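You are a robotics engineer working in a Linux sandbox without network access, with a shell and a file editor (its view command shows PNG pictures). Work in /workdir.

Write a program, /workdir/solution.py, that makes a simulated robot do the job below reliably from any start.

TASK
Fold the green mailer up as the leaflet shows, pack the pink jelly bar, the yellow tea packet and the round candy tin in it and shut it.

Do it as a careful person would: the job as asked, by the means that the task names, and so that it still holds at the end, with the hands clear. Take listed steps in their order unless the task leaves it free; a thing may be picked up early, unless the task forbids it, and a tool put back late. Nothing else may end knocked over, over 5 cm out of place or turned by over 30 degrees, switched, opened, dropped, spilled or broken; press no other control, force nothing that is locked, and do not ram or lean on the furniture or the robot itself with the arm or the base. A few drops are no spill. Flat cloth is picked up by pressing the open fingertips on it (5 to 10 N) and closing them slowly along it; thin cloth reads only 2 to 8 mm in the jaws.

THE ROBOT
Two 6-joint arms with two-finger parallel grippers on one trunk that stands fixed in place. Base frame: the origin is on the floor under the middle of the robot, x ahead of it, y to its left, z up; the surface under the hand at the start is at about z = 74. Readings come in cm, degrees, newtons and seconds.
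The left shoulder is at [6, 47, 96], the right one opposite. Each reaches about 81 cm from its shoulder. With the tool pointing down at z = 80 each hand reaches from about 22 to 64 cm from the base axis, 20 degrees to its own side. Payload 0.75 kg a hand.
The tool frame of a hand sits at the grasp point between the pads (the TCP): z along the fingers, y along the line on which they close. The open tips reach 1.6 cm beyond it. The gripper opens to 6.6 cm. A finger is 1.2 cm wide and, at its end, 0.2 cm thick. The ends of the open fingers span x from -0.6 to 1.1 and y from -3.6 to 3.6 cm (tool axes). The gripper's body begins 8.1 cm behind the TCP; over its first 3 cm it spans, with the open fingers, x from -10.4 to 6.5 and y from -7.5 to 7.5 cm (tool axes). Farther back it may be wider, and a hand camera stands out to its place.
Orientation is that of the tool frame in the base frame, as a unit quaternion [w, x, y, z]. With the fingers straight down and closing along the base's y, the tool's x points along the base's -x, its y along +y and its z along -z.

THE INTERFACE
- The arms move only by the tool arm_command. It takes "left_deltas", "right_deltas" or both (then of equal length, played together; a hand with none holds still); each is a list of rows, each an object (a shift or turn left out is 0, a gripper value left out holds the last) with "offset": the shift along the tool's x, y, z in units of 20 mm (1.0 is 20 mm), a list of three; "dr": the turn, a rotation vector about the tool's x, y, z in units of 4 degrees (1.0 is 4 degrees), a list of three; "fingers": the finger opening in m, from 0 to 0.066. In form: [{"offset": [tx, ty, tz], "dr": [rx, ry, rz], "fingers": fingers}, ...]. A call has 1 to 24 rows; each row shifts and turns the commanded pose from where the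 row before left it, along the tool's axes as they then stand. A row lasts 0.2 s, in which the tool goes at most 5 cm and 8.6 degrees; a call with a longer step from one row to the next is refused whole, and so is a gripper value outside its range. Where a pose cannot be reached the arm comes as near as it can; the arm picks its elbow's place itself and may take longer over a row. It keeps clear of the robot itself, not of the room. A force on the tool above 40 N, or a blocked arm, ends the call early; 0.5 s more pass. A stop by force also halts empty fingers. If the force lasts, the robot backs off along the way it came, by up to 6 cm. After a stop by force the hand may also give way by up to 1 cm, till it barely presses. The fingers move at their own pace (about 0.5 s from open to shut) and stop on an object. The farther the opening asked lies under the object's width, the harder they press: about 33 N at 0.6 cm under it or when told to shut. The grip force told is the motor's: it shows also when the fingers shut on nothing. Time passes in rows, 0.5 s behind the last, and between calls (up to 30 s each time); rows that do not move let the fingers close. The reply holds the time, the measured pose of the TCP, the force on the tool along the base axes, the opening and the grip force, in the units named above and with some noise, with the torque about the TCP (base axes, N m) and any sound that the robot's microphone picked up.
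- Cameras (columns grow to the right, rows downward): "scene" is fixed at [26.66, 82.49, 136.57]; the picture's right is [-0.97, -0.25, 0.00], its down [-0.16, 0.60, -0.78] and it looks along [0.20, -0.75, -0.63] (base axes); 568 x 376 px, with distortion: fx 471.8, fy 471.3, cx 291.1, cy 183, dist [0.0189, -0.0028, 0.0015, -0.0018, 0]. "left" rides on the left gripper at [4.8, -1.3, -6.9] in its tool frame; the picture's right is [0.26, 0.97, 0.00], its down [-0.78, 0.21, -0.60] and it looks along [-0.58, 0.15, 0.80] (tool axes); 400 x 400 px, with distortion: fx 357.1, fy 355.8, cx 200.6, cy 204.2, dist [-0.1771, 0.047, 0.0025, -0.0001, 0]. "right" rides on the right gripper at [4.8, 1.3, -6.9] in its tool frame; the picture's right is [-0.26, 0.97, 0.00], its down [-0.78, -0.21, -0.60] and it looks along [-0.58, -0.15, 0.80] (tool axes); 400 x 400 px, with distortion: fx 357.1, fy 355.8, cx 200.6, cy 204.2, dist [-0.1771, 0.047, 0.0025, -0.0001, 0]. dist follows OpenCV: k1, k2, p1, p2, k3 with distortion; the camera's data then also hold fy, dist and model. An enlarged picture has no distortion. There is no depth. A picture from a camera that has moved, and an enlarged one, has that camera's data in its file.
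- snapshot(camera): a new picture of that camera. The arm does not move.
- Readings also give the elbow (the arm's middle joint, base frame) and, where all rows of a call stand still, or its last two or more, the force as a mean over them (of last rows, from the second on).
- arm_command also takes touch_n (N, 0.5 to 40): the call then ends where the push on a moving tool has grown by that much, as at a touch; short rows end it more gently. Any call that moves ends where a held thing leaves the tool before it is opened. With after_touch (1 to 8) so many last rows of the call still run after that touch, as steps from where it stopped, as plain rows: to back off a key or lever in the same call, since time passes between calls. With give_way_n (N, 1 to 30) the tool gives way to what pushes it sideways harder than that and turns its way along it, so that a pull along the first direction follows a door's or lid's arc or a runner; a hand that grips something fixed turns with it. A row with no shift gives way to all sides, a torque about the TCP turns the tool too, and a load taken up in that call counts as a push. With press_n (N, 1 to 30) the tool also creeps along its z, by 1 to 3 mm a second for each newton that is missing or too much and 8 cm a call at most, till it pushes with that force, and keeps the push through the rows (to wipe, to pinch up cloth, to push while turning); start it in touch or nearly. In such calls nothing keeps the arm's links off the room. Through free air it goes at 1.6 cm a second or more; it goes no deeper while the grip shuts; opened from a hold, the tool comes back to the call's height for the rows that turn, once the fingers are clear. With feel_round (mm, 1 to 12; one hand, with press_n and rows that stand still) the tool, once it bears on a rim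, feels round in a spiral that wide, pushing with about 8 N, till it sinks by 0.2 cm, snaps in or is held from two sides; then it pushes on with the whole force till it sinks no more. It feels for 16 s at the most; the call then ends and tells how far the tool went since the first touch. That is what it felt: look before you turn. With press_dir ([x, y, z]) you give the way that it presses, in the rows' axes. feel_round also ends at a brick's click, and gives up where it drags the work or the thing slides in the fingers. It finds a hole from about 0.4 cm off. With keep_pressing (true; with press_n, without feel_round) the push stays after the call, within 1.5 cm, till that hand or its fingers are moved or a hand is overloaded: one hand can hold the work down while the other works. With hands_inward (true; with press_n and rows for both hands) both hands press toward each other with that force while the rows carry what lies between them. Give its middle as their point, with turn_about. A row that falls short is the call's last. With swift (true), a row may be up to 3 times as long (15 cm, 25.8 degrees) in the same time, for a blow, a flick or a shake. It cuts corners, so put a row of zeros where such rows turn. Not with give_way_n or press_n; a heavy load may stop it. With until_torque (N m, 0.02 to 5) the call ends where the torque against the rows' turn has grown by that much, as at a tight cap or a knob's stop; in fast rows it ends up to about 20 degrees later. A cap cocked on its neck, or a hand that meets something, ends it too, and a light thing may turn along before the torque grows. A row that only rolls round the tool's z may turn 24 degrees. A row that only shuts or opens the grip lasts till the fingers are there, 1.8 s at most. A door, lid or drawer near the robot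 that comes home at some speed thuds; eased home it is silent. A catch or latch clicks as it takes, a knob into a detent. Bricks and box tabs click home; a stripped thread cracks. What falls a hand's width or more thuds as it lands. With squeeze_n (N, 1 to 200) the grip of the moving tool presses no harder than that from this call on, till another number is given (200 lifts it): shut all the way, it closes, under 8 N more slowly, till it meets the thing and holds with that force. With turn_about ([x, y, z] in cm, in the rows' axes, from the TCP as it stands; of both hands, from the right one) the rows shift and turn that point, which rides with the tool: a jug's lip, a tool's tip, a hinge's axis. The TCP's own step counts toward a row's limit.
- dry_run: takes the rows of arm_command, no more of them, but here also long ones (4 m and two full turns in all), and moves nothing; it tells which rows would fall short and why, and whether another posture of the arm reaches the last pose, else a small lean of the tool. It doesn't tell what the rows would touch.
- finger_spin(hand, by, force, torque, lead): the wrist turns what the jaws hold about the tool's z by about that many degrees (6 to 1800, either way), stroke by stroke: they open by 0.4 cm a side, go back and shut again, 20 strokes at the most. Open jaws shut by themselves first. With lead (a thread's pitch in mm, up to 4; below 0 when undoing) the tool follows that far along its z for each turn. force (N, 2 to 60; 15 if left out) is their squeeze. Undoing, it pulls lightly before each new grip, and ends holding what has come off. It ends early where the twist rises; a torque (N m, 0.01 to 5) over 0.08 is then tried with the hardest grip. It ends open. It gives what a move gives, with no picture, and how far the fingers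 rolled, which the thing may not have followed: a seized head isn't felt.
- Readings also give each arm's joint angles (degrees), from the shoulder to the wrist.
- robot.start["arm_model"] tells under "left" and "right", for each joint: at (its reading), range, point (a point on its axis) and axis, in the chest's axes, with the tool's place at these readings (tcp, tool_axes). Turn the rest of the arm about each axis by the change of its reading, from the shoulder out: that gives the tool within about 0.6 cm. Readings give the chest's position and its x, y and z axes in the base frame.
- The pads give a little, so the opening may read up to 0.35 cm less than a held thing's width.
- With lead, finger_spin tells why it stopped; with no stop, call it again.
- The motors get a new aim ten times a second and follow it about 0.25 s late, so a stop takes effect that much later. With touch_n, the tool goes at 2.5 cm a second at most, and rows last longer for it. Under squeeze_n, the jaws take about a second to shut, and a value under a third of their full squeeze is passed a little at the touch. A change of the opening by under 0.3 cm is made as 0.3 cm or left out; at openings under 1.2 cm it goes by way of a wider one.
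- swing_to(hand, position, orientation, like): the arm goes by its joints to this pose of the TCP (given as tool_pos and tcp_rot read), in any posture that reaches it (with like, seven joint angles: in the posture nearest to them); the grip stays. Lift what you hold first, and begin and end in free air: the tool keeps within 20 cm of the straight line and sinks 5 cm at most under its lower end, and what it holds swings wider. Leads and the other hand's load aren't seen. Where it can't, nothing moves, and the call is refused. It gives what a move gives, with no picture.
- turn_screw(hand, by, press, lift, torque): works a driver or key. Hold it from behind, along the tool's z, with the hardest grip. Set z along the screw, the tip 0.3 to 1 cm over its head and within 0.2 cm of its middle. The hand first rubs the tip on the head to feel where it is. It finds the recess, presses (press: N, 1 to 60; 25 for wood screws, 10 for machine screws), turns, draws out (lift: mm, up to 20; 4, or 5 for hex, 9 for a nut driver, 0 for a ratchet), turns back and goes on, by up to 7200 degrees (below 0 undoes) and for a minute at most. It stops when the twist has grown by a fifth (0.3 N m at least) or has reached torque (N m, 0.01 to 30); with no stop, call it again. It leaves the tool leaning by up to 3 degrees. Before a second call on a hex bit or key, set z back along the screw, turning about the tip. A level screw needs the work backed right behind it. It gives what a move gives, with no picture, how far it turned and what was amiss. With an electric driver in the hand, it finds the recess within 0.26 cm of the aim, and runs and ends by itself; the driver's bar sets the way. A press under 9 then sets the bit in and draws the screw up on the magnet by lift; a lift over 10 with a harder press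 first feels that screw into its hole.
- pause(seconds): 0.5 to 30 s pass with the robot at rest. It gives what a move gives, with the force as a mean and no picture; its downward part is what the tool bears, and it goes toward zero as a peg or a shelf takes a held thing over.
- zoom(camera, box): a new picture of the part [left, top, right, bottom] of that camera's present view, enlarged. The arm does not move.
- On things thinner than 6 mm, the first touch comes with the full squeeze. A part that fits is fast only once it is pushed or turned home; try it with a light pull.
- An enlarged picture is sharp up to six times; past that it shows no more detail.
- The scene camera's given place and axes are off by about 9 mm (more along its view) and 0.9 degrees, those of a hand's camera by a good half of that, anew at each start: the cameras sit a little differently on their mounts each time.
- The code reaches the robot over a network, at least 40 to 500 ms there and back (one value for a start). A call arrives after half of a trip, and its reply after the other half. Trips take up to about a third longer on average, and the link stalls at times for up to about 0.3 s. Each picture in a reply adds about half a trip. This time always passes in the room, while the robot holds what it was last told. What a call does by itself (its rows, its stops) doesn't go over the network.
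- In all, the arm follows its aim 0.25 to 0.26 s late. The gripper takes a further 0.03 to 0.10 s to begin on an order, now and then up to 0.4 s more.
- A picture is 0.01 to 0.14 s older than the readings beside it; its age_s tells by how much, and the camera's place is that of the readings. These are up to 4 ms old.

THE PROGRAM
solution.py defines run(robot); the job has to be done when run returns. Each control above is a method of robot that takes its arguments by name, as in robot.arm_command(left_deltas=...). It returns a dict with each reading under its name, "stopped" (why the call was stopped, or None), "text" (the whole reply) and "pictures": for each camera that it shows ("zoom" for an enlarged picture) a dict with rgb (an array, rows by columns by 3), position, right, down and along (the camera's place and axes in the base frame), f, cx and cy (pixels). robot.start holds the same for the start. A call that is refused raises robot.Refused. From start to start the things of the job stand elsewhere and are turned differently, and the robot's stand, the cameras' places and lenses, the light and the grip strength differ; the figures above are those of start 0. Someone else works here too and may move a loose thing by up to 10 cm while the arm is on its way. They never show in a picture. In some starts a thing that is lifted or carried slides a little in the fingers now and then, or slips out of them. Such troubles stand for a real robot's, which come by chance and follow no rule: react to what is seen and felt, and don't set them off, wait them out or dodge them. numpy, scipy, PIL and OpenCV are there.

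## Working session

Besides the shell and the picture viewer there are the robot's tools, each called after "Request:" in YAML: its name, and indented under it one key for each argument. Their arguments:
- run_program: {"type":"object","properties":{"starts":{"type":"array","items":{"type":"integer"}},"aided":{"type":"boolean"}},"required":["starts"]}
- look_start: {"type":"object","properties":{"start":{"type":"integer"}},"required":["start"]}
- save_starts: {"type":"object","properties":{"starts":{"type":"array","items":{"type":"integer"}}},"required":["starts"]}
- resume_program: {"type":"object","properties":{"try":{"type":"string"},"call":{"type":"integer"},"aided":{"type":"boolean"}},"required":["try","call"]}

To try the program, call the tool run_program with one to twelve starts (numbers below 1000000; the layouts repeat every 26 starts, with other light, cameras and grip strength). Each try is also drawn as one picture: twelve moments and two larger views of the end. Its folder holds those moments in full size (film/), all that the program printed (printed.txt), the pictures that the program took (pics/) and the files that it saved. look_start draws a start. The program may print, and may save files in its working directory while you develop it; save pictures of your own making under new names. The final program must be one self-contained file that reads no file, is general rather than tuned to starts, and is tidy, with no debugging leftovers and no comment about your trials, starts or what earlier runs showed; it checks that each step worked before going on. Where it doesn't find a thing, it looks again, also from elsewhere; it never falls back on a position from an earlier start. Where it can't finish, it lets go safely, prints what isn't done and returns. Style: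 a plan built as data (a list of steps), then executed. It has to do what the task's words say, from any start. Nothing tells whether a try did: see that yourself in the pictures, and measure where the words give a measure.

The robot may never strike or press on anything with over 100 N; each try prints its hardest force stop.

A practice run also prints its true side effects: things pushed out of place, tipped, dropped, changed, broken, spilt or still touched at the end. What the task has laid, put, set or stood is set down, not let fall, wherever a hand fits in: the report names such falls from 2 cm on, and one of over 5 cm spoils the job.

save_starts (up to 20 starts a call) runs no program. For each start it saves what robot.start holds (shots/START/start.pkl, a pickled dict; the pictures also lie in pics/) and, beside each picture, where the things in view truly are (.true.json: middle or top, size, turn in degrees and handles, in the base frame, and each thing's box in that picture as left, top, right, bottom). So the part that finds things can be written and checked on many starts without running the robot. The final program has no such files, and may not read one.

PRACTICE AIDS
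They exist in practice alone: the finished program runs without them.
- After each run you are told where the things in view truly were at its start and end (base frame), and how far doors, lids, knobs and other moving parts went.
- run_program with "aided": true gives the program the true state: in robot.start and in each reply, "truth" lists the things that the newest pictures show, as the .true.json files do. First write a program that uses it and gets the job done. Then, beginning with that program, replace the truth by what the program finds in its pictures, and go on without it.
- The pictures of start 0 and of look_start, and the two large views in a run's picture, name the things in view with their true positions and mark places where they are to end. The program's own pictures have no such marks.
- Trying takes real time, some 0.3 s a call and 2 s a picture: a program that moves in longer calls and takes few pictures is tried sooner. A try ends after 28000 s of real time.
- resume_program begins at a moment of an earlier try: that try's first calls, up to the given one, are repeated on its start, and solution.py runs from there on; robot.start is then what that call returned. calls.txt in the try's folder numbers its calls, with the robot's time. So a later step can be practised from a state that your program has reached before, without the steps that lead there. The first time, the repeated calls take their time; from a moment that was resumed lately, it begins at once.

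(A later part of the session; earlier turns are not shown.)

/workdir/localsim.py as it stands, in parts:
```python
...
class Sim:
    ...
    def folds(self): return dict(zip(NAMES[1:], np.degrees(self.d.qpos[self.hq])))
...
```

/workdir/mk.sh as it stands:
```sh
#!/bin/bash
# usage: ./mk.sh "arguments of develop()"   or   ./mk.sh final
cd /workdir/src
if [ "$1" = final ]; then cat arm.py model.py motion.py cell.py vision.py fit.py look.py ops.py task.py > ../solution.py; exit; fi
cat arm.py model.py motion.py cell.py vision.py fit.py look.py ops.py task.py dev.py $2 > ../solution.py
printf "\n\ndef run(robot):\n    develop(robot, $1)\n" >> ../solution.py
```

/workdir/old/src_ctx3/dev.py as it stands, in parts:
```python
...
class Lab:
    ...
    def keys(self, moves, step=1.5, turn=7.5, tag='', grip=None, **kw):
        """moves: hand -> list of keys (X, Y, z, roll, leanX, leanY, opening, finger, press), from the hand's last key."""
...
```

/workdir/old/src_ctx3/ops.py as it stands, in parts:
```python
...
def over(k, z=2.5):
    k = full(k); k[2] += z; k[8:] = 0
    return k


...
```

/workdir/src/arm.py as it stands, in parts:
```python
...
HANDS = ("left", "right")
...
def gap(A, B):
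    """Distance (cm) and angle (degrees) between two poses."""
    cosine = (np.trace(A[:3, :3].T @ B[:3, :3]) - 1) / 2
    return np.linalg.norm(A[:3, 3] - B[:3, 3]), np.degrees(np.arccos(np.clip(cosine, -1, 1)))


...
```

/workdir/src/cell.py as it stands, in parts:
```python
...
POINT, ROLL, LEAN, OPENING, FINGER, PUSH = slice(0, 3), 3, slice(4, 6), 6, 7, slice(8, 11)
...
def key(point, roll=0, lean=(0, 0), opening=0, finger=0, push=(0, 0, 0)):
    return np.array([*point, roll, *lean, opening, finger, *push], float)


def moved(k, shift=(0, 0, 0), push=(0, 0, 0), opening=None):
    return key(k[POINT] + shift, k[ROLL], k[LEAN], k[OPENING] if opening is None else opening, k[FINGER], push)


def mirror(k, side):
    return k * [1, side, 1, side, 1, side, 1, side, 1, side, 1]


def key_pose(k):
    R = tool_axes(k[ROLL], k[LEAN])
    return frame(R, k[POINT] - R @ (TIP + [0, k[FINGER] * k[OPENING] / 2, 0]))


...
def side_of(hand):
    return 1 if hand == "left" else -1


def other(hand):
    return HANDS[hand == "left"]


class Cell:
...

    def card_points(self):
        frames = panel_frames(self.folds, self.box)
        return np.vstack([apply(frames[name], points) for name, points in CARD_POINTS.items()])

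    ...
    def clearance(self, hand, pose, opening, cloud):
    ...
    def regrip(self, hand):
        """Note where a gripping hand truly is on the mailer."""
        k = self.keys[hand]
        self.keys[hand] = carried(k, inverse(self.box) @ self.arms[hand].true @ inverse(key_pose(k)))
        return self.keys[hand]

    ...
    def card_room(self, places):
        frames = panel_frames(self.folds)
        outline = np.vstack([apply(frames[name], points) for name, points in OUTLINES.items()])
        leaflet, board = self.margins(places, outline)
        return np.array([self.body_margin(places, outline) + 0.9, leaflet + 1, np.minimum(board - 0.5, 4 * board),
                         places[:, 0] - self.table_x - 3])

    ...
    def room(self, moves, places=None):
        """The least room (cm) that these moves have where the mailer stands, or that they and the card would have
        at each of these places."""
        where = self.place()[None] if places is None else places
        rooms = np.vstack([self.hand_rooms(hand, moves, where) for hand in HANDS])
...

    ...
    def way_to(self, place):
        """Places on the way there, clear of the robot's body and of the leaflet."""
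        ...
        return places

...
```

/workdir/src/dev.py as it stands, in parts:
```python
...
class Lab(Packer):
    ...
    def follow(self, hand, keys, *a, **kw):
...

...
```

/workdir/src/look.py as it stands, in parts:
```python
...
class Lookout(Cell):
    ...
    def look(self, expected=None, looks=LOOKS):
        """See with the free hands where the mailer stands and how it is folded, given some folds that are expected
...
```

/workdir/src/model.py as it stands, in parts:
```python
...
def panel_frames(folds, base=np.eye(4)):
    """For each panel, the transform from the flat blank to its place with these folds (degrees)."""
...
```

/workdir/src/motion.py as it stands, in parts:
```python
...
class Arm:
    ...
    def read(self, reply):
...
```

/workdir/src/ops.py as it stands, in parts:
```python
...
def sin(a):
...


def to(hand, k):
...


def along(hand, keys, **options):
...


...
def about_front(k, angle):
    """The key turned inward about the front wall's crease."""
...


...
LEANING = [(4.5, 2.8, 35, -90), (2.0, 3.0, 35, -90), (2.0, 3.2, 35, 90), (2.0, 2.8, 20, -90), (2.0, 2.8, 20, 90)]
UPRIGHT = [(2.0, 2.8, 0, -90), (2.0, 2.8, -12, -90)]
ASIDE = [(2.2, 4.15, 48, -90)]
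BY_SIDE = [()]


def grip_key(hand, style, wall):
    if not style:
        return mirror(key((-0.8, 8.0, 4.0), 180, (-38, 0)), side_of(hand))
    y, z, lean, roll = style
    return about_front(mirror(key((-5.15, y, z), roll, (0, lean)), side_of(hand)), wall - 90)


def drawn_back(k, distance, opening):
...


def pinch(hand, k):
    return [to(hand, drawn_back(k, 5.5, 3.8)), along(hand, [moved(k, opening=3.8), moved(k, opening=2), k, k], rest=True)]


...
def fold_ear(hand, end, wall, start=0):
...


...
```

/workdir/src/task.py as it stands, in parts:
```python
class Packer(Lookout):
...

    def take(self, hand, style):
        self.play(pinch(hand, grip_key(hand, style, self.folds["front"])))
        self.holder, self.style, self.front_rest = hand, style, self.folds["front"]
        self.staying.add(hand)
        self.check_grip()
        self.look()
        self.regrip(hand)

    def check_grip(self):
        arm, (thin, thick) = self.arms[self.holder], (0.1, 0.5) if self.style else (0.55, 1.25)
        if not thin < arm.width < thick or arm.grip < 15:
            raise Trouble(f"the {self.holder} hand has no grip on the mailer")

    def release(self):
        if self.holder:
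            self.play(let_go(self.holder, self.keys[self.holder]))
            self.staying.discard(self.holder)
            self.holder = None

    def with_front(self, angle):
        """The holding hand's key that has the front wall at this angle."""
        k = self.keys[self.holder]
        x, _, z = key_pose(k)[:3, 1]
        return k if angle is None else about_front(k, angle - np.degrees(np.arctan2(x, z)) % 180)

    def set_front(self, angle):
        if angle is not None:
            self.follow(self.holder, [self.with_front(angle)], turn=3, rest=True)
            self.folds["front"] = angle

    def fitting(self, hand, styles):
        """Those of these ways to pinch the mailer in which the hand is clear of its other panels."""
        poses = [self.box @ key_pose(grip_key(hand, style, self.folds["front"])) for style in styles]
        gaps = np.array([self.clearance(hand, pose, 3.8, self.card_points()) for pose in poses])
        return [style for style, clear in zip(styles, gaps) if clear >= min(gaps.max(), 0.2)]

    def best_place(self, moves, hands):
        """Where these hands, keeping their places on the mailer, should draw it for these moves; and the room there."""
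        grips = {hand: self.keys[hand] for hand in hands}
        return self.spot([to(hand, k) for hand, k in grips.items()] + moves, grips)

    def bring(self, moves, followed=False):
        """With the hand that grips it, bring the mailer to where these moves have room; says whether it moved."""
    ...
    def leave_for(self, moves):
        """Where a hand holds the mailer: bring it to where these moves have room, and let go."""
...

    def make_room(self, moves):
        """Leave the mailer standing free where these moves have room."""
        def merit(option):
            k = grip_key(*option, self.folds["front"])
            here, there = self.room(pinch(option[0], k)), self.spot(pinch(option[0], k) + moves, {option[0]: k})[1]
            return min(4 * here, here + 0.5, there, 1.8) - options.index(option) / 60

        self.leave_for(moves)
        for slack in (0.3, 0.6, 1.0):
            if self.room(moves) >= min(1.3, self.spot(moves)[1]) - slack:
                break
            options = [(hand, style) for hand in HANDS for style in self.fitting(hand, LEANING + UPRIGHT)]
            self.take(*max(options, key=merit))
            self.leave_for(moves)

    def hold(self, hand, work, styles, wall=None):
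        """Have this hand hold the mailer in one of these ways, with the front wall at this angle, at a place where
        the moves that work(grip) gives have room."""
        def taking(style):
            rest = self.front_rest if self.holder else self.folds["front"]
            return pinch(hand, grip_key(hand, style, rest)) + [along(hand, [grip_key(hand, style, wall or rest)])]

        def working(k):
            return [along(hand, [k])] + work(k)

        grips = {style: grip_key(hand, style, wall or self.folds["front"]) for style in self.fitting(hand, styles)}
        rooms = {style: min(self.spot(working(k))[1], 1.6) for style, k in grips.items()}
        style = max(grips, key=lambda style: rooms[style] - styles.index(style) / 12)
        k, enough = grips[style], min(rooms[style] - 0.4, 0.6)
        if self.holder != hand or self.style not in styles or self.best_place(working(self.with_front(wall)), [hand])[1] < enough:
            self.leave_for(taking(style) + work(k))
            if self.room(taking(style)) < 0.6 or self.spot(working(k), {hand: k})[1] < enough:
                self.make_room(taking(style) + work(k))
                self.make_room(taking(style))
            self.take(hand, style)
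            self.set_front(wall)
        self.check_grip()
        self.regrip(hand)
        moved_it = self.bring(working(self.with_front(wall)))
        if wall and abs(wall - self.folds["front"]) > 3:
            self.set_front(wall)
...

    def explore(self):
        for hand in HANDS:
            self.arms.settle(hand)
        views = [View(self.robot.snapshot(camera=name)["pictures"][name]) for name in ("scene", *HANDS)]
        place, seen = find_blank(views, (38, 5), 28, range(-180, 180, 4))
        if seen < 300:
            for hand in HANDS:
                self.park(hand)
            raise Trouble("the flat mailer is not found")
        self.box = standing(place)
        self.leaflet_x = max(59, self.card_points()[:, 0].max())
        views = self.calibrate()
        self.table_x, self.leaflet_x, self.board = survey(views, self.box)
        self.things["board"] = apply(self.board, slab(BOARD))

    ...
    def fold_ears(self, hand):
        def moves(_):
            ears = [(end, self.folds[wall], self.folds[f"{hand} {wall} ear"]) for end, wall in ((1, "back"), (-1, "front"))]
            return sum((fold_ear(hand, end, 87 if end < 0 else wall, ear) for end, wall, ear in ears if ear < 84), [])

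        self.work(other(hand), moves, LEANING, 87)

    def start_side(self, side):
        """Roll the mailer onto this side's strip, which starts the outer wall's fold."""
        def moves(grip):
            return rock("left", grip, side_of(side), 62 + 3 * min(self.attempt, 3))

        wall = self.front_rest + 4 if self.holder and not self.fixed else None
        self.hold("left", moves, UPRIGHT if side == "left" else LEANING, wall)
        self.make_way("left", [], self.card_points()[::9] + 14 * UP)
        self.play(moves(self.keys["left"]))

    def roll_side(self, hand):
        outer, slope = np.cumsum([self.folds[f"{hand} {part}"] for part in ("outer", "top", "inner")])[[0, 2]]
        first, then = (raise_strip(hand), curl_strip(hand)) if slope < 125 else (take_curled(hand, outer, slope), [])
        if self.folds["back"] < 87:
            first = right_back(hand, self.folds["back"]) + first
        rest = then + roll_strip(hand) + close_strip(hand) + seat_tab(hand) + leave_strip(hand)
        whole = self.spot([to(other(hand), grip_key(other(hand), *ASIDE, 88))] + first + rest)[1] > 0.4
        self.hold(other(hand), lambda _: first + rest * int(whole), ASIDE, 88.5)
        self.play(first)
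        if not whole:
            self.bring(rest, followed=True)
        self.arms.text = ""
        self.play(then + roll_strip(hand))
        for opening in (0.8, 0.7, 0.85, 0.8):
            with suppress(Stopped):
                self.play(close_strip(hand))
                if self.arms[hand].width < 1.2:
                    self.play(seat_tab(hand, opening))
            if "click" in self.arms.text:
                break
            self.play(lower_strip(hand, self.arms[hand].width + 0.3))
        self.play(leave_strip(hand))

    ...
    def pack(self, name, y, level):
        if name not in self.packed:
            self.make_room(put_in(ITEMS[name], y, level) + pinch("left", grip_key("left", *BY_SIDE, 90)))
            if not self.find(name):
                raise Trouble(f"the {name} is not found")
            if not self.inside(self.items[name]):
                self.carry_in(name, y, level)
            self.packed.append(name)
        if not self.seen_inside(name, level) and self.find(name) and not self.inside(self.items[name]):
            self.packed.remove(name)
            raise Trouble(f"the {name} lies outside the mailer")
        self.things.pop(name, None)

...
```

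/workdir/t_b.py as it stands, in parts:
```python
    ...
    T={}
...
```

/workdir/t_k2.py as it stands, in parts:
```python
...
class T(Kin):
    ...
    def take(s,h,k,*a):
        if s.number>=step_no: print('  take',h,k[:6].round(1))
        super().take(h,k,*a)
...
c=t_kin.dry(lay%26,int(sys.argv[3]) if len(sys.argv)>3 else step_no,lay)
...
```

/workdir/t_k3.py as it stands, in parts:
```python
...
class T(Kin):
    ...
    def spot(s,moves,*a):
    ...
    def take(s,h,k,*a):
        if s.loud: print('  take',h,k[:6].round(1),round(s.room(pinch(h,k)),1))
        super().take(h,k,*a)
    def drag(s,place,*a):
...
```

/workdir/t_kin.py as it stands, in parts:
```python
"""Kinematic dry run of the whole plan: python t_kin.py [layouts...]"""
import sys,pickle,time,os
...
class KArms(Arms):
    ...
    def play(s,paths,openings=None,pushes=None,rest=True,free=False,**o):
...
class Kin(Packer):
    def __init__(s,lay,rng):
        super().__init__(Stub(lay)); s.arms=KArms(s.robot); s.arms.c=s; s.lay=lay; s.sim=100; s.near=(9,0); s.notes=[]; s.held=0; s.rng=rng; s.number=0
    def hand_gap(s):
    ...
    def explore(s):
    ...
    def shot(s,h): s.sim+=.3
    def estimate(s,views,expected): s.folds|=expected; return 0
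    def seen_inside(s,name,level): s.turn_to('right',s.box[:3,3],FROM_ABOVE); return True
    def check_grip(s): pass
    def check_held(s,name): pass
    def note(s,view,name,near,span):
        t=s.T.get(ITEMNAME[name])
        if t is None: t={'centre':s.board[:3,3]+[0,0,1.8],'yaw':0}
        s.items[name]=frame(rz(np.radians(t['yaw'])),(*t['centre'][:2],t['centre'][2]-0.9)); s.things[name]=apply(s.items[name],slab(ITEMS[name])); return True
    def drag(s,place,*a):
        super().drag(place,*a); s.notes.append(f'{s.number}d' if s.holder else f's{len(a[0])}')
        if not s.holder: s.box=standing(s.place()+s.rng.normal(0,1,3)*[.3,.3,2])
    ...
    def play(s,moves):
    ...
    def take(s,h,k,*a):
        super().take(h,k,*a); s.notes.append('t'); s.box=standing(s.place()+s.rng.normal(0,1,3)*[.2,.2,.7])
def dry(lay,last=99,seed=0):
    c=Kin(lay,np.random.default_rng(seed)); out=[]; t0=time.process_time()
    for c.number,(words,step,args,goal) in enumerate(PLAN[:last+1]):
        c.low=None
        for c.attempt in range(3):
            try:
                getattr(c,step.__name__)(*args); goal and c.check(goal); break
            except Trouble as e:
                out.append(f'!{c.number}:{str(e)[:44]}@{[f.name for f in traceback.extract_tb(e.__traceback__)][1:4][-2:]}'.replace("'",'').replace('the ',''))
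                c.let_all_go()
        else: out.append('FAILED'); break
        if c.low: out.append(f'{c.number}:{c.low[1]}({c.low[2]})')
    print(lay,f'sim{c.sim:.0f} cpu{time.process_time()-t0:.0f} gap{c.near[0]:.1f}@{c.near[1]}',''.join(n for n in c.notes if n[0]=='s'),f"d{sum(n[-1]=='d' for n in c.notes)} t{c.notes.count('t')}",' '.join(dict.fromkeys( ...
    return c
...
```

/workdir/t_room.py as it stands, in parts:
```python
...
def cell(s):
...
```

```bash
cd /workdir && python - <<'E'
import re
s=open('t_kin.py').read()
s=s.replace("""    def estimate(s,views,expected): s.folds|=expected; return 0
""","""    def estimate(s,views,expected):
        s.folds|=expected
        if expected.get('front')==77: s.rest=s.folds['front']=s.rng.uniform(63,72)
        if expected.get('back')==89: s.folds['back']=s.rng.uniform(83,90)
        return 0
    def release(s):
        super().release()
        if not s.fixed and s.folds['front']>50: s.folds['front']=s.rest
""")
s=s.replace("""        super().drag(place,*a); s.notes""","""        ov=s.card_room(s.way_to(place)[1:])[2].min()/4
        if ov<-0.05: s.over.append(f'{s.number}:board{ov:.1f}')
        super().drag(place,*a); s.notes""")
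s=s.replace("s.held=0; s.rng=rng","s.held=0; s.over=[]; s.rest=66; s.rng=rng")
s=s.replace("' '.join(dict.fromkeys(out)),flush=True)","' '.join(dict.fromkeys(out+c.over)),flush=True)")
s=s.replace("""super().take(h,k,*a); s.notes.append('t');""","""super().take(h,k,*a); s.notes.append('t'); s.takes.append(f'{s.number}{h[0]}{(LEANING+UPRIGHT+ASIDE+BY_SIDE).index(k)}');""")
s=s.replace("s.over=[];","s.over=[]; s.takes=[];")
s=s.replace("""t{c.notes.count('t')}",""","""t{c.notes.count('t')}",','.join(c.takes) if os.environ.get('TAKES') else '',""")
open('t_kin.py','w').write(s)
for f in ('t_k2.py','t_k3.py'):
    s=open(f).read()
    s=s.replace("k[:6].round(1),round(s.room(pinch(h,k)),1))","k,round(s.room(pinch(h,grip_key(h,k,s.folds['front']))),1))").replace("k[:6].round(1))","k)")
    open(f,'w').write(s)
E
export OMP_NUM_THREADS=1 TAKES=1
(python t_kin.py 0 1 2 3 4 5 6 7 8 9 10 11 12 > kin_a.txt 2>&1 &) ; python t_kin.py 13 14 15 16 17 18 19 20 21 22 23 24 25 > kin_b.txt 2>&1; sleep 20; cat kin_a.txt kin_b.txt | cut -c1-330
```

```text
0 sim929 cpu31 gap1.6@1 s2 d12 t11 3r0,4l2,5l2,5r0,6l2,6l1,8l7,10l5,11r7,15l8,18r8 
1 sim247 cpu15 gap1.6@1 s2s2 d0 t0  !3:right hand does not reach@[hold, make_room] FAILED
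2 sim907 cpu30 gap1.6@1 s2 d13 t11 3r0,4l6,5l5,5r0,6l2,6l1,8l7,10l5,11r7,15l8,18r8 
3 sim963 cpu34 gap1.6@1 s2 d15 t12 3r0,4l2,5l2,5r0,6l2,6l1,8l1,8l7,10l5,11r7,15l8,18r8 8:board-0.2 8:board-0.1
4 sim859 cpu29 gap1.6@1  d11 t10 3r0,4l6,5l2,5r0,6l1,8l7,10l5,11r7,15l8,18r8 
5 sim874 cpu26 gap1.6@1 s2 d10 t9 3r0,4r0,5r0,6l1,8l7,10l5,11r7,15l8,18r8 4:board-0.2
6 sim918 cpu32 gap1.6@1 s2s2 d12 t10 3r0,4r4,5l5,5r0,6l1,8l7,10l5,11r7,15l8,18r8 
7 sim902 cpu35 gap1.6@1 s2 d10 t11 3l5,3r0,4l5,5l2,5r0,6l1,8l7,10l5,11r7,15l8,18r8 
8 sim914 cpu36 gap1.6@1 s2 d11 t11 3l5,3r0,4l5,5l3,5r0,6l1,8l7,10l5,11r7,15l8,18r8 
9 sim895 cpu31 gap1.6@1 s2 d12 t10 3r0,4r2,5r2,5r0,6l1,8l7,10l5,11r7,15l8,18r8 
10 sim257 cpu15 gap1.6@1 s2s2 d0 t0  !3:right hand does not reach@[hold, make_room] FAILED
11 sim903 cpu32 gap1.6@1  d13 t11 3l6,3r0,4l5,5l2,5r0,6l1,8l7,10l5,11r7,15l8,18r8 
12 sim335 cpu15 gap1.6@1 s2s2 d2 t4 3r0,4r1,4r1,4r0 !4:right keep-out@[make_room, leave_for] FAILED
13 sim1106 cpu58 gap1.6@1 s2 d22 t19 3r0,4r0,4r3,4r3,5r0,5r0,6l2,6l2,6l1,8l1,8l7,10l5,11r7,12l5,13l1,14l1,15l3,15l8,18r8 12:-0.2(r.j2-0.2) 14:board-0.1
14 sim888 cpu32 gap1.6@1  d10 t11 3l5,3r0,4l5,5l5,5r0,6l1,8l7,10l5,11r7,15l8,18r8 
15 sim905 cpu32 gap1.6@1 s2 d11 t11 3r0,3r0,4r3,5l5,5r0,6l1,8l7,10l5,11r7,15l8,18r8 
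16 sim981 cpu44 gap1.6@1 s2 d12 t15 3r0,3r0,3r0,3r0,3r0,3r0,3r0,4r2,5r0,6l1,8l7,10l5,11r7,15l8,18r8 3:-0.6(r.pitch-0.6,r.roll-0.4)
17 sim982 cpu45 gap1.6@1 s2 d17 t14 3r0,3r0,4r0,4l2,5l2,5r0,6l2,6l1,8l7,10l5,11r7,13l1,15l8,18r8 4:-0.4(r.body-0.4) 6:-0.2(r.j2-0.2)
18 sim928 cpu34 gap1.6@1 s2 d13 t11 3r3,3r0,4l5,5l5,5r0,6l1,8l7,10l5,11r7,15l8,18r8 8:board-0.4 8:board-0.3
19 sim924 cpu31 gap1.6@1 s2s2 d11 t10 3r4,3r0,4r0,5r0,6l1,8l7,10l5,11r7,15l8,18r8 
20 sim904 cpu27 gap1.6@1 s2 d13 t10 3r0,4r0,5r0,6l1,8l1,8l7,10l5,11r7,15l8,18r8 
21 sim937 cpu31 gap1.6@1 s2 d12 t11 3r4,3r0,4l6,5l2,5r0,6l1,8l7,10l5,11r7,15l8,18r8 
22 sim269 cpu15 gap1.6@1 s2s2 d0 t0  1:-0.3(r.reach-0.1,r.j2-0.3) !3:right keep-out@[hold, make_room] FAILED
23 sim998 cpu42 gap1.6@1 s2 d19 t15 3r0,3r0,4r0,5l6,5r0,6l2,6l1,8l7,10l5,11r7,13l3,14l1,15l3,15l8,18r8 8:-0.4(r.leaflet-0.4,r.board-0.3) 6:board-0.2 6:board-0.1 8:board-0.2
24 sim539 cpu26 gap1.6@1 s2 d5 t5 3r0,4l1,5l0,5r0,6l1 !6:right limit [ 69.  70.  32. -18.  48.  30.]@[work, hold] !8:right hand does not reach@[hold, make_room] FAILED 1:board-0.1
25 sim895 cpu23 gap1.6@1 s2 d12 t9 3r0,4l2,5r0,6l1,8l7,10l5,11r7,15l8,18r8 
```

```bash
cd /workdir && export OMP_NUM_THREADS=1; (python t_k2.py 1 3 2>&1 | cut -c1-220 | head -24) ; (python t_k2.py 12 4 2>&1 | cut -c1-220 | head -40)
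```

```text
  spot hold raise_back [33.  8. 15.] -> [33.   7.5 26. ] 2.1 
  spot hold raise_back [33.  8. 15.] -> [33.   7.5 26. ] 2.1 
  spot hold raise_back [33.  8. 15.] -> [33.   7.5 26. ] 2.1 
  spot hold raise_back [33.  8. 15.] -> [34.   7.5 30. ] 1.6 
  spot hold raise_back [33.  8. 15.] -> [33.   7.5 26. ] 1.6 
  spot make_room hold [33.  8. 15.] -> [33.  9. 26.] 2.1 
  spot merit make_room [33.  8. 15.] -> [38.  9. 40.] -1.4 l.body-1.2
  spot merit make_room [33.  8. 15.] -> [37.   7.5 36. ] -1.2 l.body-1.1
  spot merit make_room [33.  8. 15.] -> [36.   7.5 16. ] -1.6 l.body-1.6,c.leaflet-1.6
  spot merit make_room [33.  8. 15.] -> [37. 12. 40.] 0.3 l.roll0.5,l.body0.6,c.leaflet0.3
  spot merit make_room [33.  8. 15.] -> [37.   7.5 36. ] -0.4 l.body-0.4,c.leaflet-0.4
  spot merit make_room [33.  8. 15.] -> [36.   7.5 34. ] 0.2 c.leaflet0.2
  spot merit make_room [33.  8. 15.] -> [35.  9. 34.] 1.2 
  spot merit make_room [33.  8. 15.] -> [33.18  7.51 15.42] -3.0 r.roll-3.0
  spot merit make_room [33.  8. 15.] -> [34.   7.5 16. ] -1.9 
  spot merit make_room [33.  8. 15.] -> [34.   7.5 16. ] -1.4 r.roll-0.9
  spot merit make_room [33.  8. 15.] -> [34.  9. 30.] 1.6 
  spot merit make_room [33.  8. 15.] -> [34.  9. 30.] 1.6 
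  spot merit make_room [33.  8. 15.] -> [35.  9. 34.] 1.1 
  spot merit make_room [33.  8. 15.] -> [36.   7.5 34. ] 0.0 r.body0.0,c.leaflet0.2
  take right (2.0, 3.2, 35, 90)
TROUBLE the right hand does not reach ['raise_back', 'hold', 'make_room', 'take', 'take', 'take', 'play', 'play', 'travel', 'reach', 'route']
  spot hold raise_back [33.  8. 15.] -> [33.   7.5 26. ] 2.1 
  spot hold raise_back [33.  8. 15.] -> [33.   7.5 26. ] 2.1 
  spot make_room crease_back [33. 20. 21.] -> [ 32.  21. -10.] 0.7 r.pitch0.7
  spot merit make_room [33. 20. 21.] -> [34.  16.5 10. ] -2.7 l.body-2.7
  spot merit make_room [33. 20. 21.] -> [35.  16.5 10. ] -1.6 l.roll-1.6,l.body-1.6,r.board-1.5
  spot merit make_room [33. 20. 21.] -> [35.  16.5 10. ] -1.7 l.roll-1.6,l.body-1.6,r.board-1.5
  spot merit make_room [33. 20. 21.] -> [36. 18.  4.] -1.1 r.j2-0.8,r.board-1.1
  spot merit make_room [33. 20. 21.] -> [36. 18.  4.] -1.1 r.j2-0.8,r.board-1.1
  spot merit make_room [33. 20. 21.] -> [35. 21. -6.] -0.7 l.body-0.7,l.leaflet-0.3
  spot merit make_room [33. 20. 21.] -> [36.  19.5 -4. ] -0.9 l.leaflet-0.5,r.board-0.9
  spot merit make_room [33. 20. 21.] -> [36.  19.5  0. ] -1.0 r.j2-1.0
  spot merit make_room [33. 20. 21.] -> [36.  19.5 -4. ] -1.0 l.leaflet-0.5,r.body-1.0,r.board-0.9
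  spot merit make_room [33. 20. 21.] -> [35. 18.  6.] -1.1 l.roll-1.1,r.j2-0.7,r.board-1.1
  spot merit make_room [33. 20. 21.] -> [36.  19.5  0. ] -1.0 r.j2-1.0
  spot merit make_room [33. 20. 21.] -> [36.  19.5  0. ] -1.0 r.j2-1.0,r.roll-1.0
  spot merit make_room [33. 20. 21.] -> [32.66 19.9  20.66] -6.9 r.j2-6.9
  spot merit make_room [33. 20. 21.] -> [32.66 19.9  20.66] -6.9 r.j2-6.9
  take right (2.0, 3.0, 35, -90)
  spot best_place bring [33. 20. 20.] -> [36.  19.5 -4. ] -1.0 l.leaflet-0.5,r.body-1.0,r.board-0.9
  drag [33. 20. 20.] [36.  19.5 -4. ] (['right'],)
TROUBLE right keep-out ['crease_back', 'make_room', 'leave_for', 'bring', 'drag', 'drag', 'drag', 'play']
  spot make_room crease_back [33. 20. 20.] -> [ 32.  21. -10.] 0.7 r.pitch0.7
  spot merit make_room [33. 20. 20.] -> [34.  16.5 10. ] -2.7 l.body-2.7
  spot merit make_room [33. 20. 20.] -> [35.  16.5 10. ] -1.6 l.roll-1.6,l.body-1.6,r.board-1.5
  spot merit make_room [33. 20. 20.] -> [35.  16.5 10. ] -1.7 l.roll-1.6,l.body-1.6,r.board-1.5
  spot merit make_room [33. 20. 20.] -> [36. 18.  4.] -1.1 r.j2-0.8,r.board-1.1
  spot merit make_room [33. 20. 20.] -> [36. 18.  4.] -1.1 r.j2-0.8,r.board-1.1
  spot merit make_room [33. 20. 20.] -> [35. 21. -6.] -0.7 l.body-0.7,l.leaflet-0.3
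  spot merit make_room [33. 20. 20.] -> [36.  19.5 -4. ] -0.9 l.leaflet-0.5,r.board-0.9
  spot merit make_room [33. 20. 20.] -> [36.  19.5  0. ] -1.0 r.j2-1.0
  spot merit make_room [33. 20. 20.] -> [36.  19.5 -4. ] -1.0 l.leaflet-0.5,r.body-1.0,r.board-0.9
  spot merit make_room [33. 20. 20.] -> [35. 18.  6.] -1.1 l.roll-1.1,r.j2-0.7,r.board-1.1
  spot merit make_room [33. 20. 20.] -> [36.  19.5  0. ] -1.0 r.j2-1.0
  spot merit make_room [33. 20. 20.] -> [36.  19.5  0. ] -1.0 r.j2-1.0,r.roll-1.0
  spot merit make_room [33. 20. 20.] -> [32.56 19.87 20.23] -6.9 r.j2-6.9
  spot merit make_room [33. 20. 20.] -> [32.56 19.87 20.23] -6.9 r.j2-6.9
  take right (2.0, 3.0, 35, -90)
  spot best_place bring [32. 20. 20.] -> [36.  19.5 -4. ] -1.0 l.leaflet-0.5,r.body-1.0,r.board-0.9
  drag [32. 20. 20.] [36.  19.5 -4. ] (['right'],)
TROUBLE right keep-out ['crease_back', 'make_room', 'leave_for', 'bring', 'drag', 'drag', 'drag', 'play']
  spot make_room crease_back [32. 20. 20.] -> [ 32.  21. -10.] 0.7 r.pitch0.7
  spot merit make_room [32. 20. 20.] -> [34.  16.5 10. ] -2.7 l.body-2.7
```

```bash
cd /workdir && diff old/src_067/task.py src/task.py | grep '^<' | cut -c3-200 | head -120; diff old/src_067/ops.py src/ops.py | grep '^<' | cut -c3-200 | head -40
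```

```text
        self.by_side = False
    def grip_key(self, hand, by_side=False, *style):
        return side_grip(hand) if by_side else front_grip(hand, self.folds[hand + " front ear"] > 30, self.folds["front"], *style)

    def take(self, hand, k, by_side=False):
        self.play(pinch(hand, k))
        self.holder, self.by_side, self.front_rest = hand, by_side, self.folds["front"]
        arm, (thin, thick) = self.arms[self.holder], (0.55, 1.25) if self.by_side else (0.1, 0.5)
    def set_front(self, angle):
        """Lean the gripped front wall to this angle."""
        self.follow(self.holder, [about_front(k, angle - np.degrees(np.arctan2(x, z)) % 180)], turn=3, rest=True)
        self.folds["front"] = angle
        enough = min(1.0, self.spot(moves)[1] - 0.3)
        for _ in range(3):
            if self.holder:
                self.bring(let_go(self.holder, self.keys[self.holder]) + moves)
                self.release()
                self.look()
            if self.room(moves) >= enough:
            place, room = self.spot(moves)
            options = [(hand, self.grip_key(hand, False, steeper, roll)) for steeper in (0, 20, 38, -8) for roll in (-90, 90) for hand in HANDS]
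            rooms = [min(self.room(pinch(hand, k)) + 0.3, self.way_room(place[None], {hand: k})[0],
                         self.room(pinch(hand, k), place[None])[0] + 0.5, 2) - n / 30 for n, (hand, k) in enumerate(options)]
            if max(rooms) < -0.3:
                rooms = [self.room(pinch(hand, k)) for hand, k in options]
            self.take(*options[np.argmax(rooms)])
            enough -= 0.3
        self.release()
    def hold(self, hand, work, wall=None, by_side=False, steeper=0):
        """Have this hand hold the mailer, by the side wall or with the front wall at this angle, at a place where
        def planned(k, wall_now):
            final = k if wall is None else about_front(k, wall - wall_now)
            return [along(hand, [final])] + work(final)

        k, held = self.grip_key(hand, by_side, steeper), self.keys[hand]
        rest = self.front_rest if self.holder else self.folds["front"]
        fresh = k if by_side else about_front(k, rest - self.folds["front"])
        anew = pinch(hand, fresh) + planned(fresh, rest)
        if (self.holder, self.by_side) != (hand, by_side) or gap(key_pose(k), key_pose(held))[1] > 12 or (
                self.best_place(planned(held, self.folds["front"]), [hand])[1] < min(0.4, self.spot(anew)[1] - 0.5)):
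            self.make_room(anew if self.spot(anew)[1] > 0.6 else pinch(hand, fresh))
            self.take(hand, self.grip_key(hand, by_side, steeper), by_side)
        if wall is not None:
        if self.bring(work(self.keys[hand])):
    def work(self, holder, moves, wall=None, by_side=False):
        self.hold(holder, moves, wall, by_side)
        push, down = ((13, 6), (14, 8), (12, 5))[self.attempt % 3]
        self.hold("right", lambda grip: under_lid(grip) + press_on("right", HOLD_BACK, 15) + raise_back(), self.folds["front"] + 8)
        self.work(other(hand), moves, 87)
        self.hold("left", moves, wall, steeper=44 * (side == "left"))
        whole = self.spot([to(other(hand), front_grip(other(hand), True, 88))] + first + rest)[1] > 0.4
        self.hold(other(hand), lambda _: first + rest * int(whole), 88.5)
        self.work("left", lambda _: open_lid("right", self.folds["lid"]))
        self.work("left", lambda _: fold_flap("right", self.folds["lid"]), by_side=True)
        self.hold(other(hand), lambda grip: moves(grip) + fold_wing(hand, self.folds["lid"]), by_side=True)
        self.work(other(hand), lambda _: fold_wing(hand, self.folds["lid"], self.folds[hand + " wing"]), by_side=True)
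        self.hold("right", lambda grip: let_go("right", grip) + tip() + rest, by_side=True)
                options.append((clear - abs(tilt) / 20 - twist / 400, pose))
        for _ in range(4):
            before = self.items[name]
            self.reach("right", frame(p=5 * UP) @ self.grasp(name), OPEN)
            if self.note(self.shot("right"), name, before[:3, 3], 5):
                if gap(before, self.items[name])[0] < 1.2:
                    break
            elif not self.find(name):
                raise Trouble(f"the {name} is gone")
            self.make_room(put_in(ITEMS[name], y, level) + pinch("left", side_grip("left")))
        self.look({name: expected for name, (expected, _, _) in goal.items()})
        for name, (_, low, high) in goal.items():
            if not low <= self.folds[name] <= high:
                return f"the {name} panel stands at {self.folds[name]:.0f} degrees"
    for packer.attempt in range(6):
    return [to("right", moved(at(0, 0.8), 1.3 * UP)),
            along("right", [at(0, 0.8, 0, down), at(0, 0, 3, down), at(0, 0, push / 2, down), at(0, 0, push, down / 2)], step=0.5),
            along("right", [at(a, 0, np.interp(a, (30, 55), (push, 6))) for a in (0, 3, 6, 9, 12, 16, 20, *range(25, 56, 5))]),
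            along("right", [at(55, 1.2), at(35, 2)])]
def front_grip(hand, ear_in, wall, steeper=0, roll=-90):
    """A pinch on the front wall; once the ear on the hand's side is folded in, it is over that ear."""
    y, z, lean = (2.0, 4.0 - min(steeper / 20, 1), 44) if ear_in else (4.5, 2.8, 35)
    return about_front(mirror(key((-5.15, y, z), roll, (0, lean - steeper)), side_of(hand)), wall - 90)
def side_grip(hand):
    return mirror(key((-0.8, 8.0, 4.0), 180, (-38, 0)), side_of(hand))
    return [along(hand, [at(110, 3.8, 24), at(135, 4.0, 15, 3), astride(hand, 4.2, 7.8, 7.0, 10.7),
                         astride(hand, 3.7, 6.4, 5.0, 9.9), astride(hand, 3.6, 5.8, 4.7, 8.6)], step=1.2)]
                       0.15 + 4.7 * sin(a) - spare * cos(a), 8.33 + 4.7 * cos(a) + spare * sin(a))
            along(hand, [at(0, 0.8), at(0), at(0.33), at(0.67), at(1), astride(hand, 3.6, 5.8, 4.7, 8.6)], step=1.0)]
    return [along(hand, [astride(hand, 3.7, 4.8, 4.1), astride(hand, 4.0, 3.6, 3.3), astride(hand, 4.5, 2.5, 2.5),
    return [along(hand, [astride(hand, 6.4, 2.6, 2.6, 9.6), astride(hand, 6.4, 8, 8, 9.6)], step=2)]
```

```bash
cd /workdir && python - <<'E'
import re
s=open('src/ops.py').read()
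s=s.replace('''BY_SIDE = [()]


def grip_key(hand, style, wall):
    if not style:
        return mirror(key((-0.8, 8.0, 4.0), 180, (-38, 0)), side_of(hand))
    y, z, lean, roll = style
    return about_front(mirror(key((-5.15, y, z), roll, (0, lean)), side_of(hand)), wall - 90)
''','''BY_SIDE = [()]
HELD = 88.5


def grip_key(hand, style, wall=HELD):
    if not style:
        return mirror(key((-0.8, 8.0, 4.0), 180, (-38, 0)), side_of(hand))
    y, z, lean, roll = style
    return about_front(mirror(key((-5.15, y, z), roll, (0, lean)), side_of(hand)), wall - 90)
''')
s=s.replace('''def pinch(hand, k):
    return [to(hand, drawn_back(k, 5.5, 3.8)), along(hand, [moved(k, opening=3.8), moved(k, opening=2), k, k], rest=True)]
''','''def open_grip(hand, style, rest):
    """The fingers astride a wall that rests at this angle."""
    k, sag = grip_key(hand, style), max(HELD - rest, 0)
    spread = 2.4 * sin(sag)
    return moved(k, about_front(k, -sag)[POINT] - k[POINT] - (spread / 2, 0, 0), opening=3.8 + spread)


def pinch(hand, style, rest=90):
    """Close on a wall, which sets it upright."""
    k, wide = grip_key(hand, style), open_grip(hand, style, rest)
    return [to(hand, drawn_back(wide, 5.5, wide[OPENING])), along(hand, [wide, (k + wide) / 2, k, k], rest=True)]
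''')
open('src/ops.py','w').write(s)
s=open('src/cell.py').read()
s=s.replace('''    def card_points(self):
        frames = panel_frames(self.folds, self.box)''','''    def card_points(self, **folds):
        frames = panel_frames(self.folds | folds, self.box)''')
open('src/cell.py','w').write(s)
E
cat > t_g1.py <<'E'
from t_kin import *
c=Kin(0,np.random.default_rng(0)); c.explore(); c.leaflet_x=99
for name,f in (('flat',{}),('back up',{'back':86}),('ears',{'back':86,'left front ear':92,'left back ear':92,'right front ear':92,'right back ear':92}),('ears+lid',{'back':92,'lid':2,'left front ear':100,'left back ear':92,'right front ear':92,'right back ear':92,'left outer':25})):
    c.folds=dict.fromkeys(c.folds,0.)|f
    print(name)
    for style in LEANING+UPRIGHT+ASIDE:
        out=[]
        for rest in (60,66,72):
            w=open_grip('left',style,rest)
            out+=[min(c.clearance('left',c.box@key_pose(drawn_back(w,d,w[OPENING])),w[OPENING],c.card_points(front=rest)) for d in (0,1,2,3,4,5.5))]
        out+=[c.clearance('left',c.box@key_pose(grip_key('left',style)),3.8,c.card_points(front=HELD))]
        print(' ',style,np.round(out,1))
E
python t_g1.py
```

```text
flat
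  (4.5, 2.8, 35, -90) [1.1 1.2 1.4 1.9]
  (2.0, 3.0, 35, -90) [1.2 1.3 1.4 1.4]
  (2.0, 3.2, 35, 90) [1.3 1.3 1.5 1.9]
  (2.0, 2.8, 20, -90) [1.2 1.2 1.4 1.9]
  (2.0, 2.8, 20, 90) [1.1 1.2 1.4 1.9]
  (2.0, 2.8, 0, -90) [1.4 1.4 1.5 1.9]
  (2.0, 2.8, -12, -90) [1.3 1.3 1.4 1.9]
  (2.2, 4.15, 48, -90) [0.8 0.8 0.8 0.8]
back up
  (4.5, 2.8, 35, -90) [1.1 1.2 1.4 1.9]
  (2.0, 3.0, 35, -90) [1.2 1.3 1.4 1.4]
  (2.0, 3.2, 35, 90) [1.3 1.3 1.5 1.9]
  (2.0, 2.8, 20, -90) [1.2 1.2 1.4 1.9]
  (2.0, 2.8, 20, 90) [1.1 1.2 1.4 1.9]
  (2.0, 2.8, 0, -90) [1.4 1.4 1.5 1.9]
  (2.0, 2.8, -12, -90) [1.3 1.3 1.4 1.9]
  (2.2, 4.15, 48, -90) [0.8 0.8 0.8 0.8]
ears
  (4.5, 2.8, 35, -90) [-0.7 -0.6 -0.3 -0.1]
  (2.0, 3.0, 35, -90) [1.  1.1 1.2 1.5]
  (2.0, 3.2, 35, 90) [0.5 0.6 0.7 1. ]
  (2.0, 2.8, 20, -90) [1.2 1.2 1.4 1.9]
  (2.0, 2.8, 20, 90) [1.1 1.2 1.4 1.9]
  (2.0, 2.8, 0, -90) [1.4 1.4 1.5 1.9]
  (2.0, 2.8, -12, -90) [1.3 1.3 1.4 1.9]
  (2.2, 4.15, 48, -90) [0.3 0.5 0.7 1. ]
ears+lid
  (4.5, 2.8, 35, -90) [-0.6 -0.8 -0.5 -0.3]
  (2.0, 3.0, 35, -90) [0.7 0.9 1.  1.3]
  (2.0, 3.2, 35, 90) [0.2 0.4 0.5 0.9]
  (2.0, 2.8, 20, -90) [1.2 1.2 1.4 1.9]
  (2.0, 2.8, 20, 90) [1.1 1.2 1.4 1.9]
  (2.0, 2.8, 0, -90) [1.4 1.4 1.5 1.9]
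  (2.0, 2.8, -12, -90) [1.3 1.3 1.4 1.9]
  (2.2, 4.15, 48, -90) [0.1 0.3 0.5 0.9]
```

```bash
cd /workdir && python - <<'E'
s=open('src/task.py').read()
a=s.index('    def take(self, hand, style):'); b=s.index('    def check_grip(self):')
s=s[:a]+'''    def taking(self, hand, style):
        return pinch(hand, style, self.front_rest if self.holder else self.folds["front"])

    def take(self, hand, style):
        self.play(self.taking(hand, style))
        self.holder, self.style, self.front_rest = hand, style, self.folds["front"]
        self.folds["front"] = max(self.front_rest, HELD)
        self.staying.add(hand)
        self.check_grip()
        self.look()
        self.regrip(hand)

'''+s[b:]
s=s.replace('''            self.staying.discard(self.holder)
            self.holder = None

    def with_front''','''            self.staying.discard(self.holder)
            self.holder, self.folds["front"] = None, self.front_rest

    def with_front''')
a=s.index('    def with_front(self, angle):'); b=s.index('    def best_place(')
s=s[:a]+'''    def with_front(self, angle):
        """The holding hand's key that has the front wall at this angle."""
        k = self.keys[self.holder]
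        x, _, z = key_pose(k)[:3, 1]
        return k if self.fixed else about_front(k, angle - np.degrees(np.arctan2(x, z)) % 180)

    def set_front(self, angle):
        if not self.fixed and gap(key_pose(self.keys[self.holder]), key_pose(self.with_front(angle)))[1] > 1.5:
            self.follow(self.holder, [self.with_front(angle)], turn=3, rest=True)
            self.folds["front"] = angle

    def fitting(self, hand, styles):
        """Those of these ways to pinch the mailer in which the hand is clear of its other panels."""
        card = self.card_points(front=HELD)
        gaps = [self.clearance(hand, self.box @ key_pose(grip_key(hand, style)), 3.8, card) for style in styles]
        return [style for style, clear in zip(styles, gaps) if clear >= min(max(gaps), 0.4)]

'''+s[b:]
a=s.index('    def make_room(self, moves):'); b=s.index('    def explore(self):')
s=s[:a]+'''    def make_room(self, moves):
        """Leave the mailer standing free where these moves have room."""
        def merit(option):
            taking = self.taking(*option)
            here, there = self.room(taking), self.spot(taking + moves, {option[0]: grip_key(*option)})[1]
            return min(4 * here, here + 0.5, there, 1.8) - options.index(option) / 60

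        self.leave_for(moves)
        for slack in (0.3, 0.6, 1.0):
            if self.room(moves) >= min(1.3, self.spot(moves)[1]) - slack:
                break
            options = [(hand, style) for hand in HANDS for style in self.fitting(hand, LEANING + UPRIGHT)]
            self.take(*max(options, key=merit))
            self.leave_for(moves)

    def hold(self, hand, work, styles, wall=HELD):
        """Have this hand hold the mailer in one of these ways, with the front wall at this angle, at a place where
        the moves that work(grip) gives have room."""
        def working(k):
            return [along(hand, [k])] + work(k)

        jobs = {style: working(grip_key(hand, style, wall)) for style in self.fitting(hand, styles)}
        rooms = {style: min(self.spot([to(hand, grip_key(hand, style))] + job)[1], 1.6) for style, job in jobs.items()}
        style = max(jobs, key=lambda style: rooms[style] - styles.index(style) / 12)
        taking, enough = self.taking(hand, style), min(rooms[style] - 0.4, 0.6)
        if self.holder != hand or self.style not in styles or self.best_place(working(self.with_front(wall)), [hand])[1] < enough:
            self.leave_for(taking + jobs[style])
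            if self.room(taking) < 0.6 or self.spot(taking[-1:] + jobs[style], {hand: grip_key(hand, style)})[1] < enough:
                self.make_room(taking + jobs[style])
                self.make_room(taking)
            self.take(hand, style)
        self.check_grip()
        self.regrip(hand)
        moved_it = self.bring(working(self.with_front(wall)))
        self.set_front(wall)
        if moved_it:
            self.look()

    def work(self, holder, moves, styles):
        """Hold the mailer and make these moves, which are worked out anew from the last look."""
        self.hold(holder, moves, styles)
        self.play(moves(self.keys[holder]))

'''+s[b:]
s=s.replace('fold_ear(hand, end, 87 if end < 0 else wall, ear)','fold_ear(hand, end, HELD if end < 0 else wall, ear)').replace('self.work(other(hand), moves, LEANING, 87)','self.work(other(hand), moves, LEANING)')
s=s.replace('''        wall = self.front_rest + 4 if self.holder and not self.fixed else None
''','''        wall = min((self.front_rest if self.holder else self.folds["front"]) + 4, HELD)
''')
s=s.replace('grip_key(other(hand), *ASIDE, 88))]','grip_key(other(hand), *ASIDE))]').replace('first + rest * int(whole), ASIDE, 88.5)','first + rest * int(whole), ASIDE)')
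s=s.replace('pinch("left", grip_key("left", *BY_SIDE, 90)))','pinch("left", *BY_SIDE))')
open('src/task.py','w').write(s)
s=open('t_k3.py').read()
s=s.replace("s.room(pinch(h,grip_key(h,k,s.folds['front'])))","s.room(s.taking(h,k))")
open('t_k3.py','w').write(s)
E
grep -n "pinch(" src/*.py
export OMP_NUM_THREADS=1 TAKES=1
(python t_kin.py 0 1 2 3 4 5 6 7 8 9 10 11 12 > kin_a.txt 2>&1 &) ; python t_kin.py 13 14 15 16 17 18 19 20 21 22 23 24 25 > kin_b.txt 2>&1; sleep 20; cat kin_a.txt kin_b.txt | sed 's/,8l7,10l5,11r7/,~/; s/,15l8,18r8/./' | cut -c1-330
```

```text
src/ops.py:89:def pinch(hand, style, rest=90):
src/task.py:22:        return pinch(hand, style, self.front_rest if self.holder else self.folds["front"])
src/task.py:385:            self.make_room(put_in(ITEMS[name], y, level) + pinch("left", *BY_SIDE))
0 sim868 cpu27 gap1.6@1 s2 d9 t10 3r0,4l0,5l0,5r0,6l1,~. 
1 sim878 cpu21 gap1.6@1 s2s2 d9 t9 3r0,4r0,5r0,6l1,~. 
2 sim842 cpu23 gap1.6@1 s2 d10 t9 3r0,4l5,5r0,6l1,~. 
3 sim884 cpu26 gap1.6@1 s2 d10 t10 3r0,4l0,5r0,6l1,~,15l3. 
4 sim829 cpu24 gap1.6@1  d12 t9 3r0,4l0,5r0,6l1,~. 
5 sim875 cpu21 gap1.6@1 s2 d11 t10 3r0,4l5,5l0,5r0,6l1,~. 
6 sim878 cpu24 gap1.6@1 s2s2 d11 t9 3r0,4r0,5r0,6l1,~. 
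7 sim826 cpu18 gap1.6@1 s2 d8 t9 3r0,4l0,5r0,6l1,~. 
8 sim864 cpu20 gap1.6@1 s2 d12 t9 3r0,4l0,5r0,6l1,~. 
9 sim854 cpu22 gap1.6@1 s2 d13 t9 3r0,4r0,5r0,6l1,~. 
10 sim896 cpu26 gap1.6@1 s2s2 d12 t9 3r0,4r0,5r0,6l1,~. 
11 sim840 cpu17 gap1.6@1  d12 t9 3r0,4l3,5r0,6l1,~. 
12 sim945 cpu31 gap1.6@1 s2s2 d14 t12 3r0,4l5,5l0,5r0,6l1,8l3,8l3,~. 8:board-0.4
13 sim971 cpu38 gap1.6@1 s2 d16 t14 3r0,4r0,5l0,5r0,6l1,~,12l5,13l1,14l1,15l3. 12:board-0.1 14:board-0.1
14 sim833 cpu22 gap1.6@1  d11 t9 3r0,4l3,5r0,6l1,~. 
15 sim854 cpu25 gap1.6@1 s2 d11 t9 3r0,4l6,5r0,6l1,~. 
16 sim853 cpu24 gap1.6@1 s2 d9 t9 3r0,4r0,5r0,6l1,~. 
17 sim925 cpu30 gap1.6@1 s2 d14 t12 3r0,4l5,5l0,5r0,6l1,~,13l1,14l1. 
18 sim861 cpu23 gap1.6@1 s2 d10 t9 3r0,4l5,5r0,6l1,~. 
19 sim889 cpu22 gap1.6@1 s2s2 d11 t9 3r0,4l6,5r0,6l1,~. 
20 sim875 cpu20 gap1.6@1 s2 d12 t9 3r0,4r0,5r0,6l1,~. 
21 sim871 cpu21 gap1.6@1 s2 d13 t9 3r0,4l0,5r0,6l1,~. 
22 sim898 cpu27 gap1.6@1 s2s2 d11 t9 3r0,4l6,5r0,6l1,~. 1:-0.3(r.reach-0.1,r.j2-0.3)
23 sim877 cpu20 gap1.6@1 s2 d12 t10 3r0,4r0,5r0,6l1,~,13l3. 8:board-0.1
24 sim897 cpu23 gap1.6@1 s2 d14 t10 3r0,4l0,5r0,6l1,~,13l3. 1:board-0.1
25 sim863 cpu24 gap1.6@1 s2 d10 t9 3r0,4l0,5r0,6l1,~. 
```

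```bash
cd /workdir && ./mk.sh "" && cp -r src old/src_068
```

```text
(no output)
```

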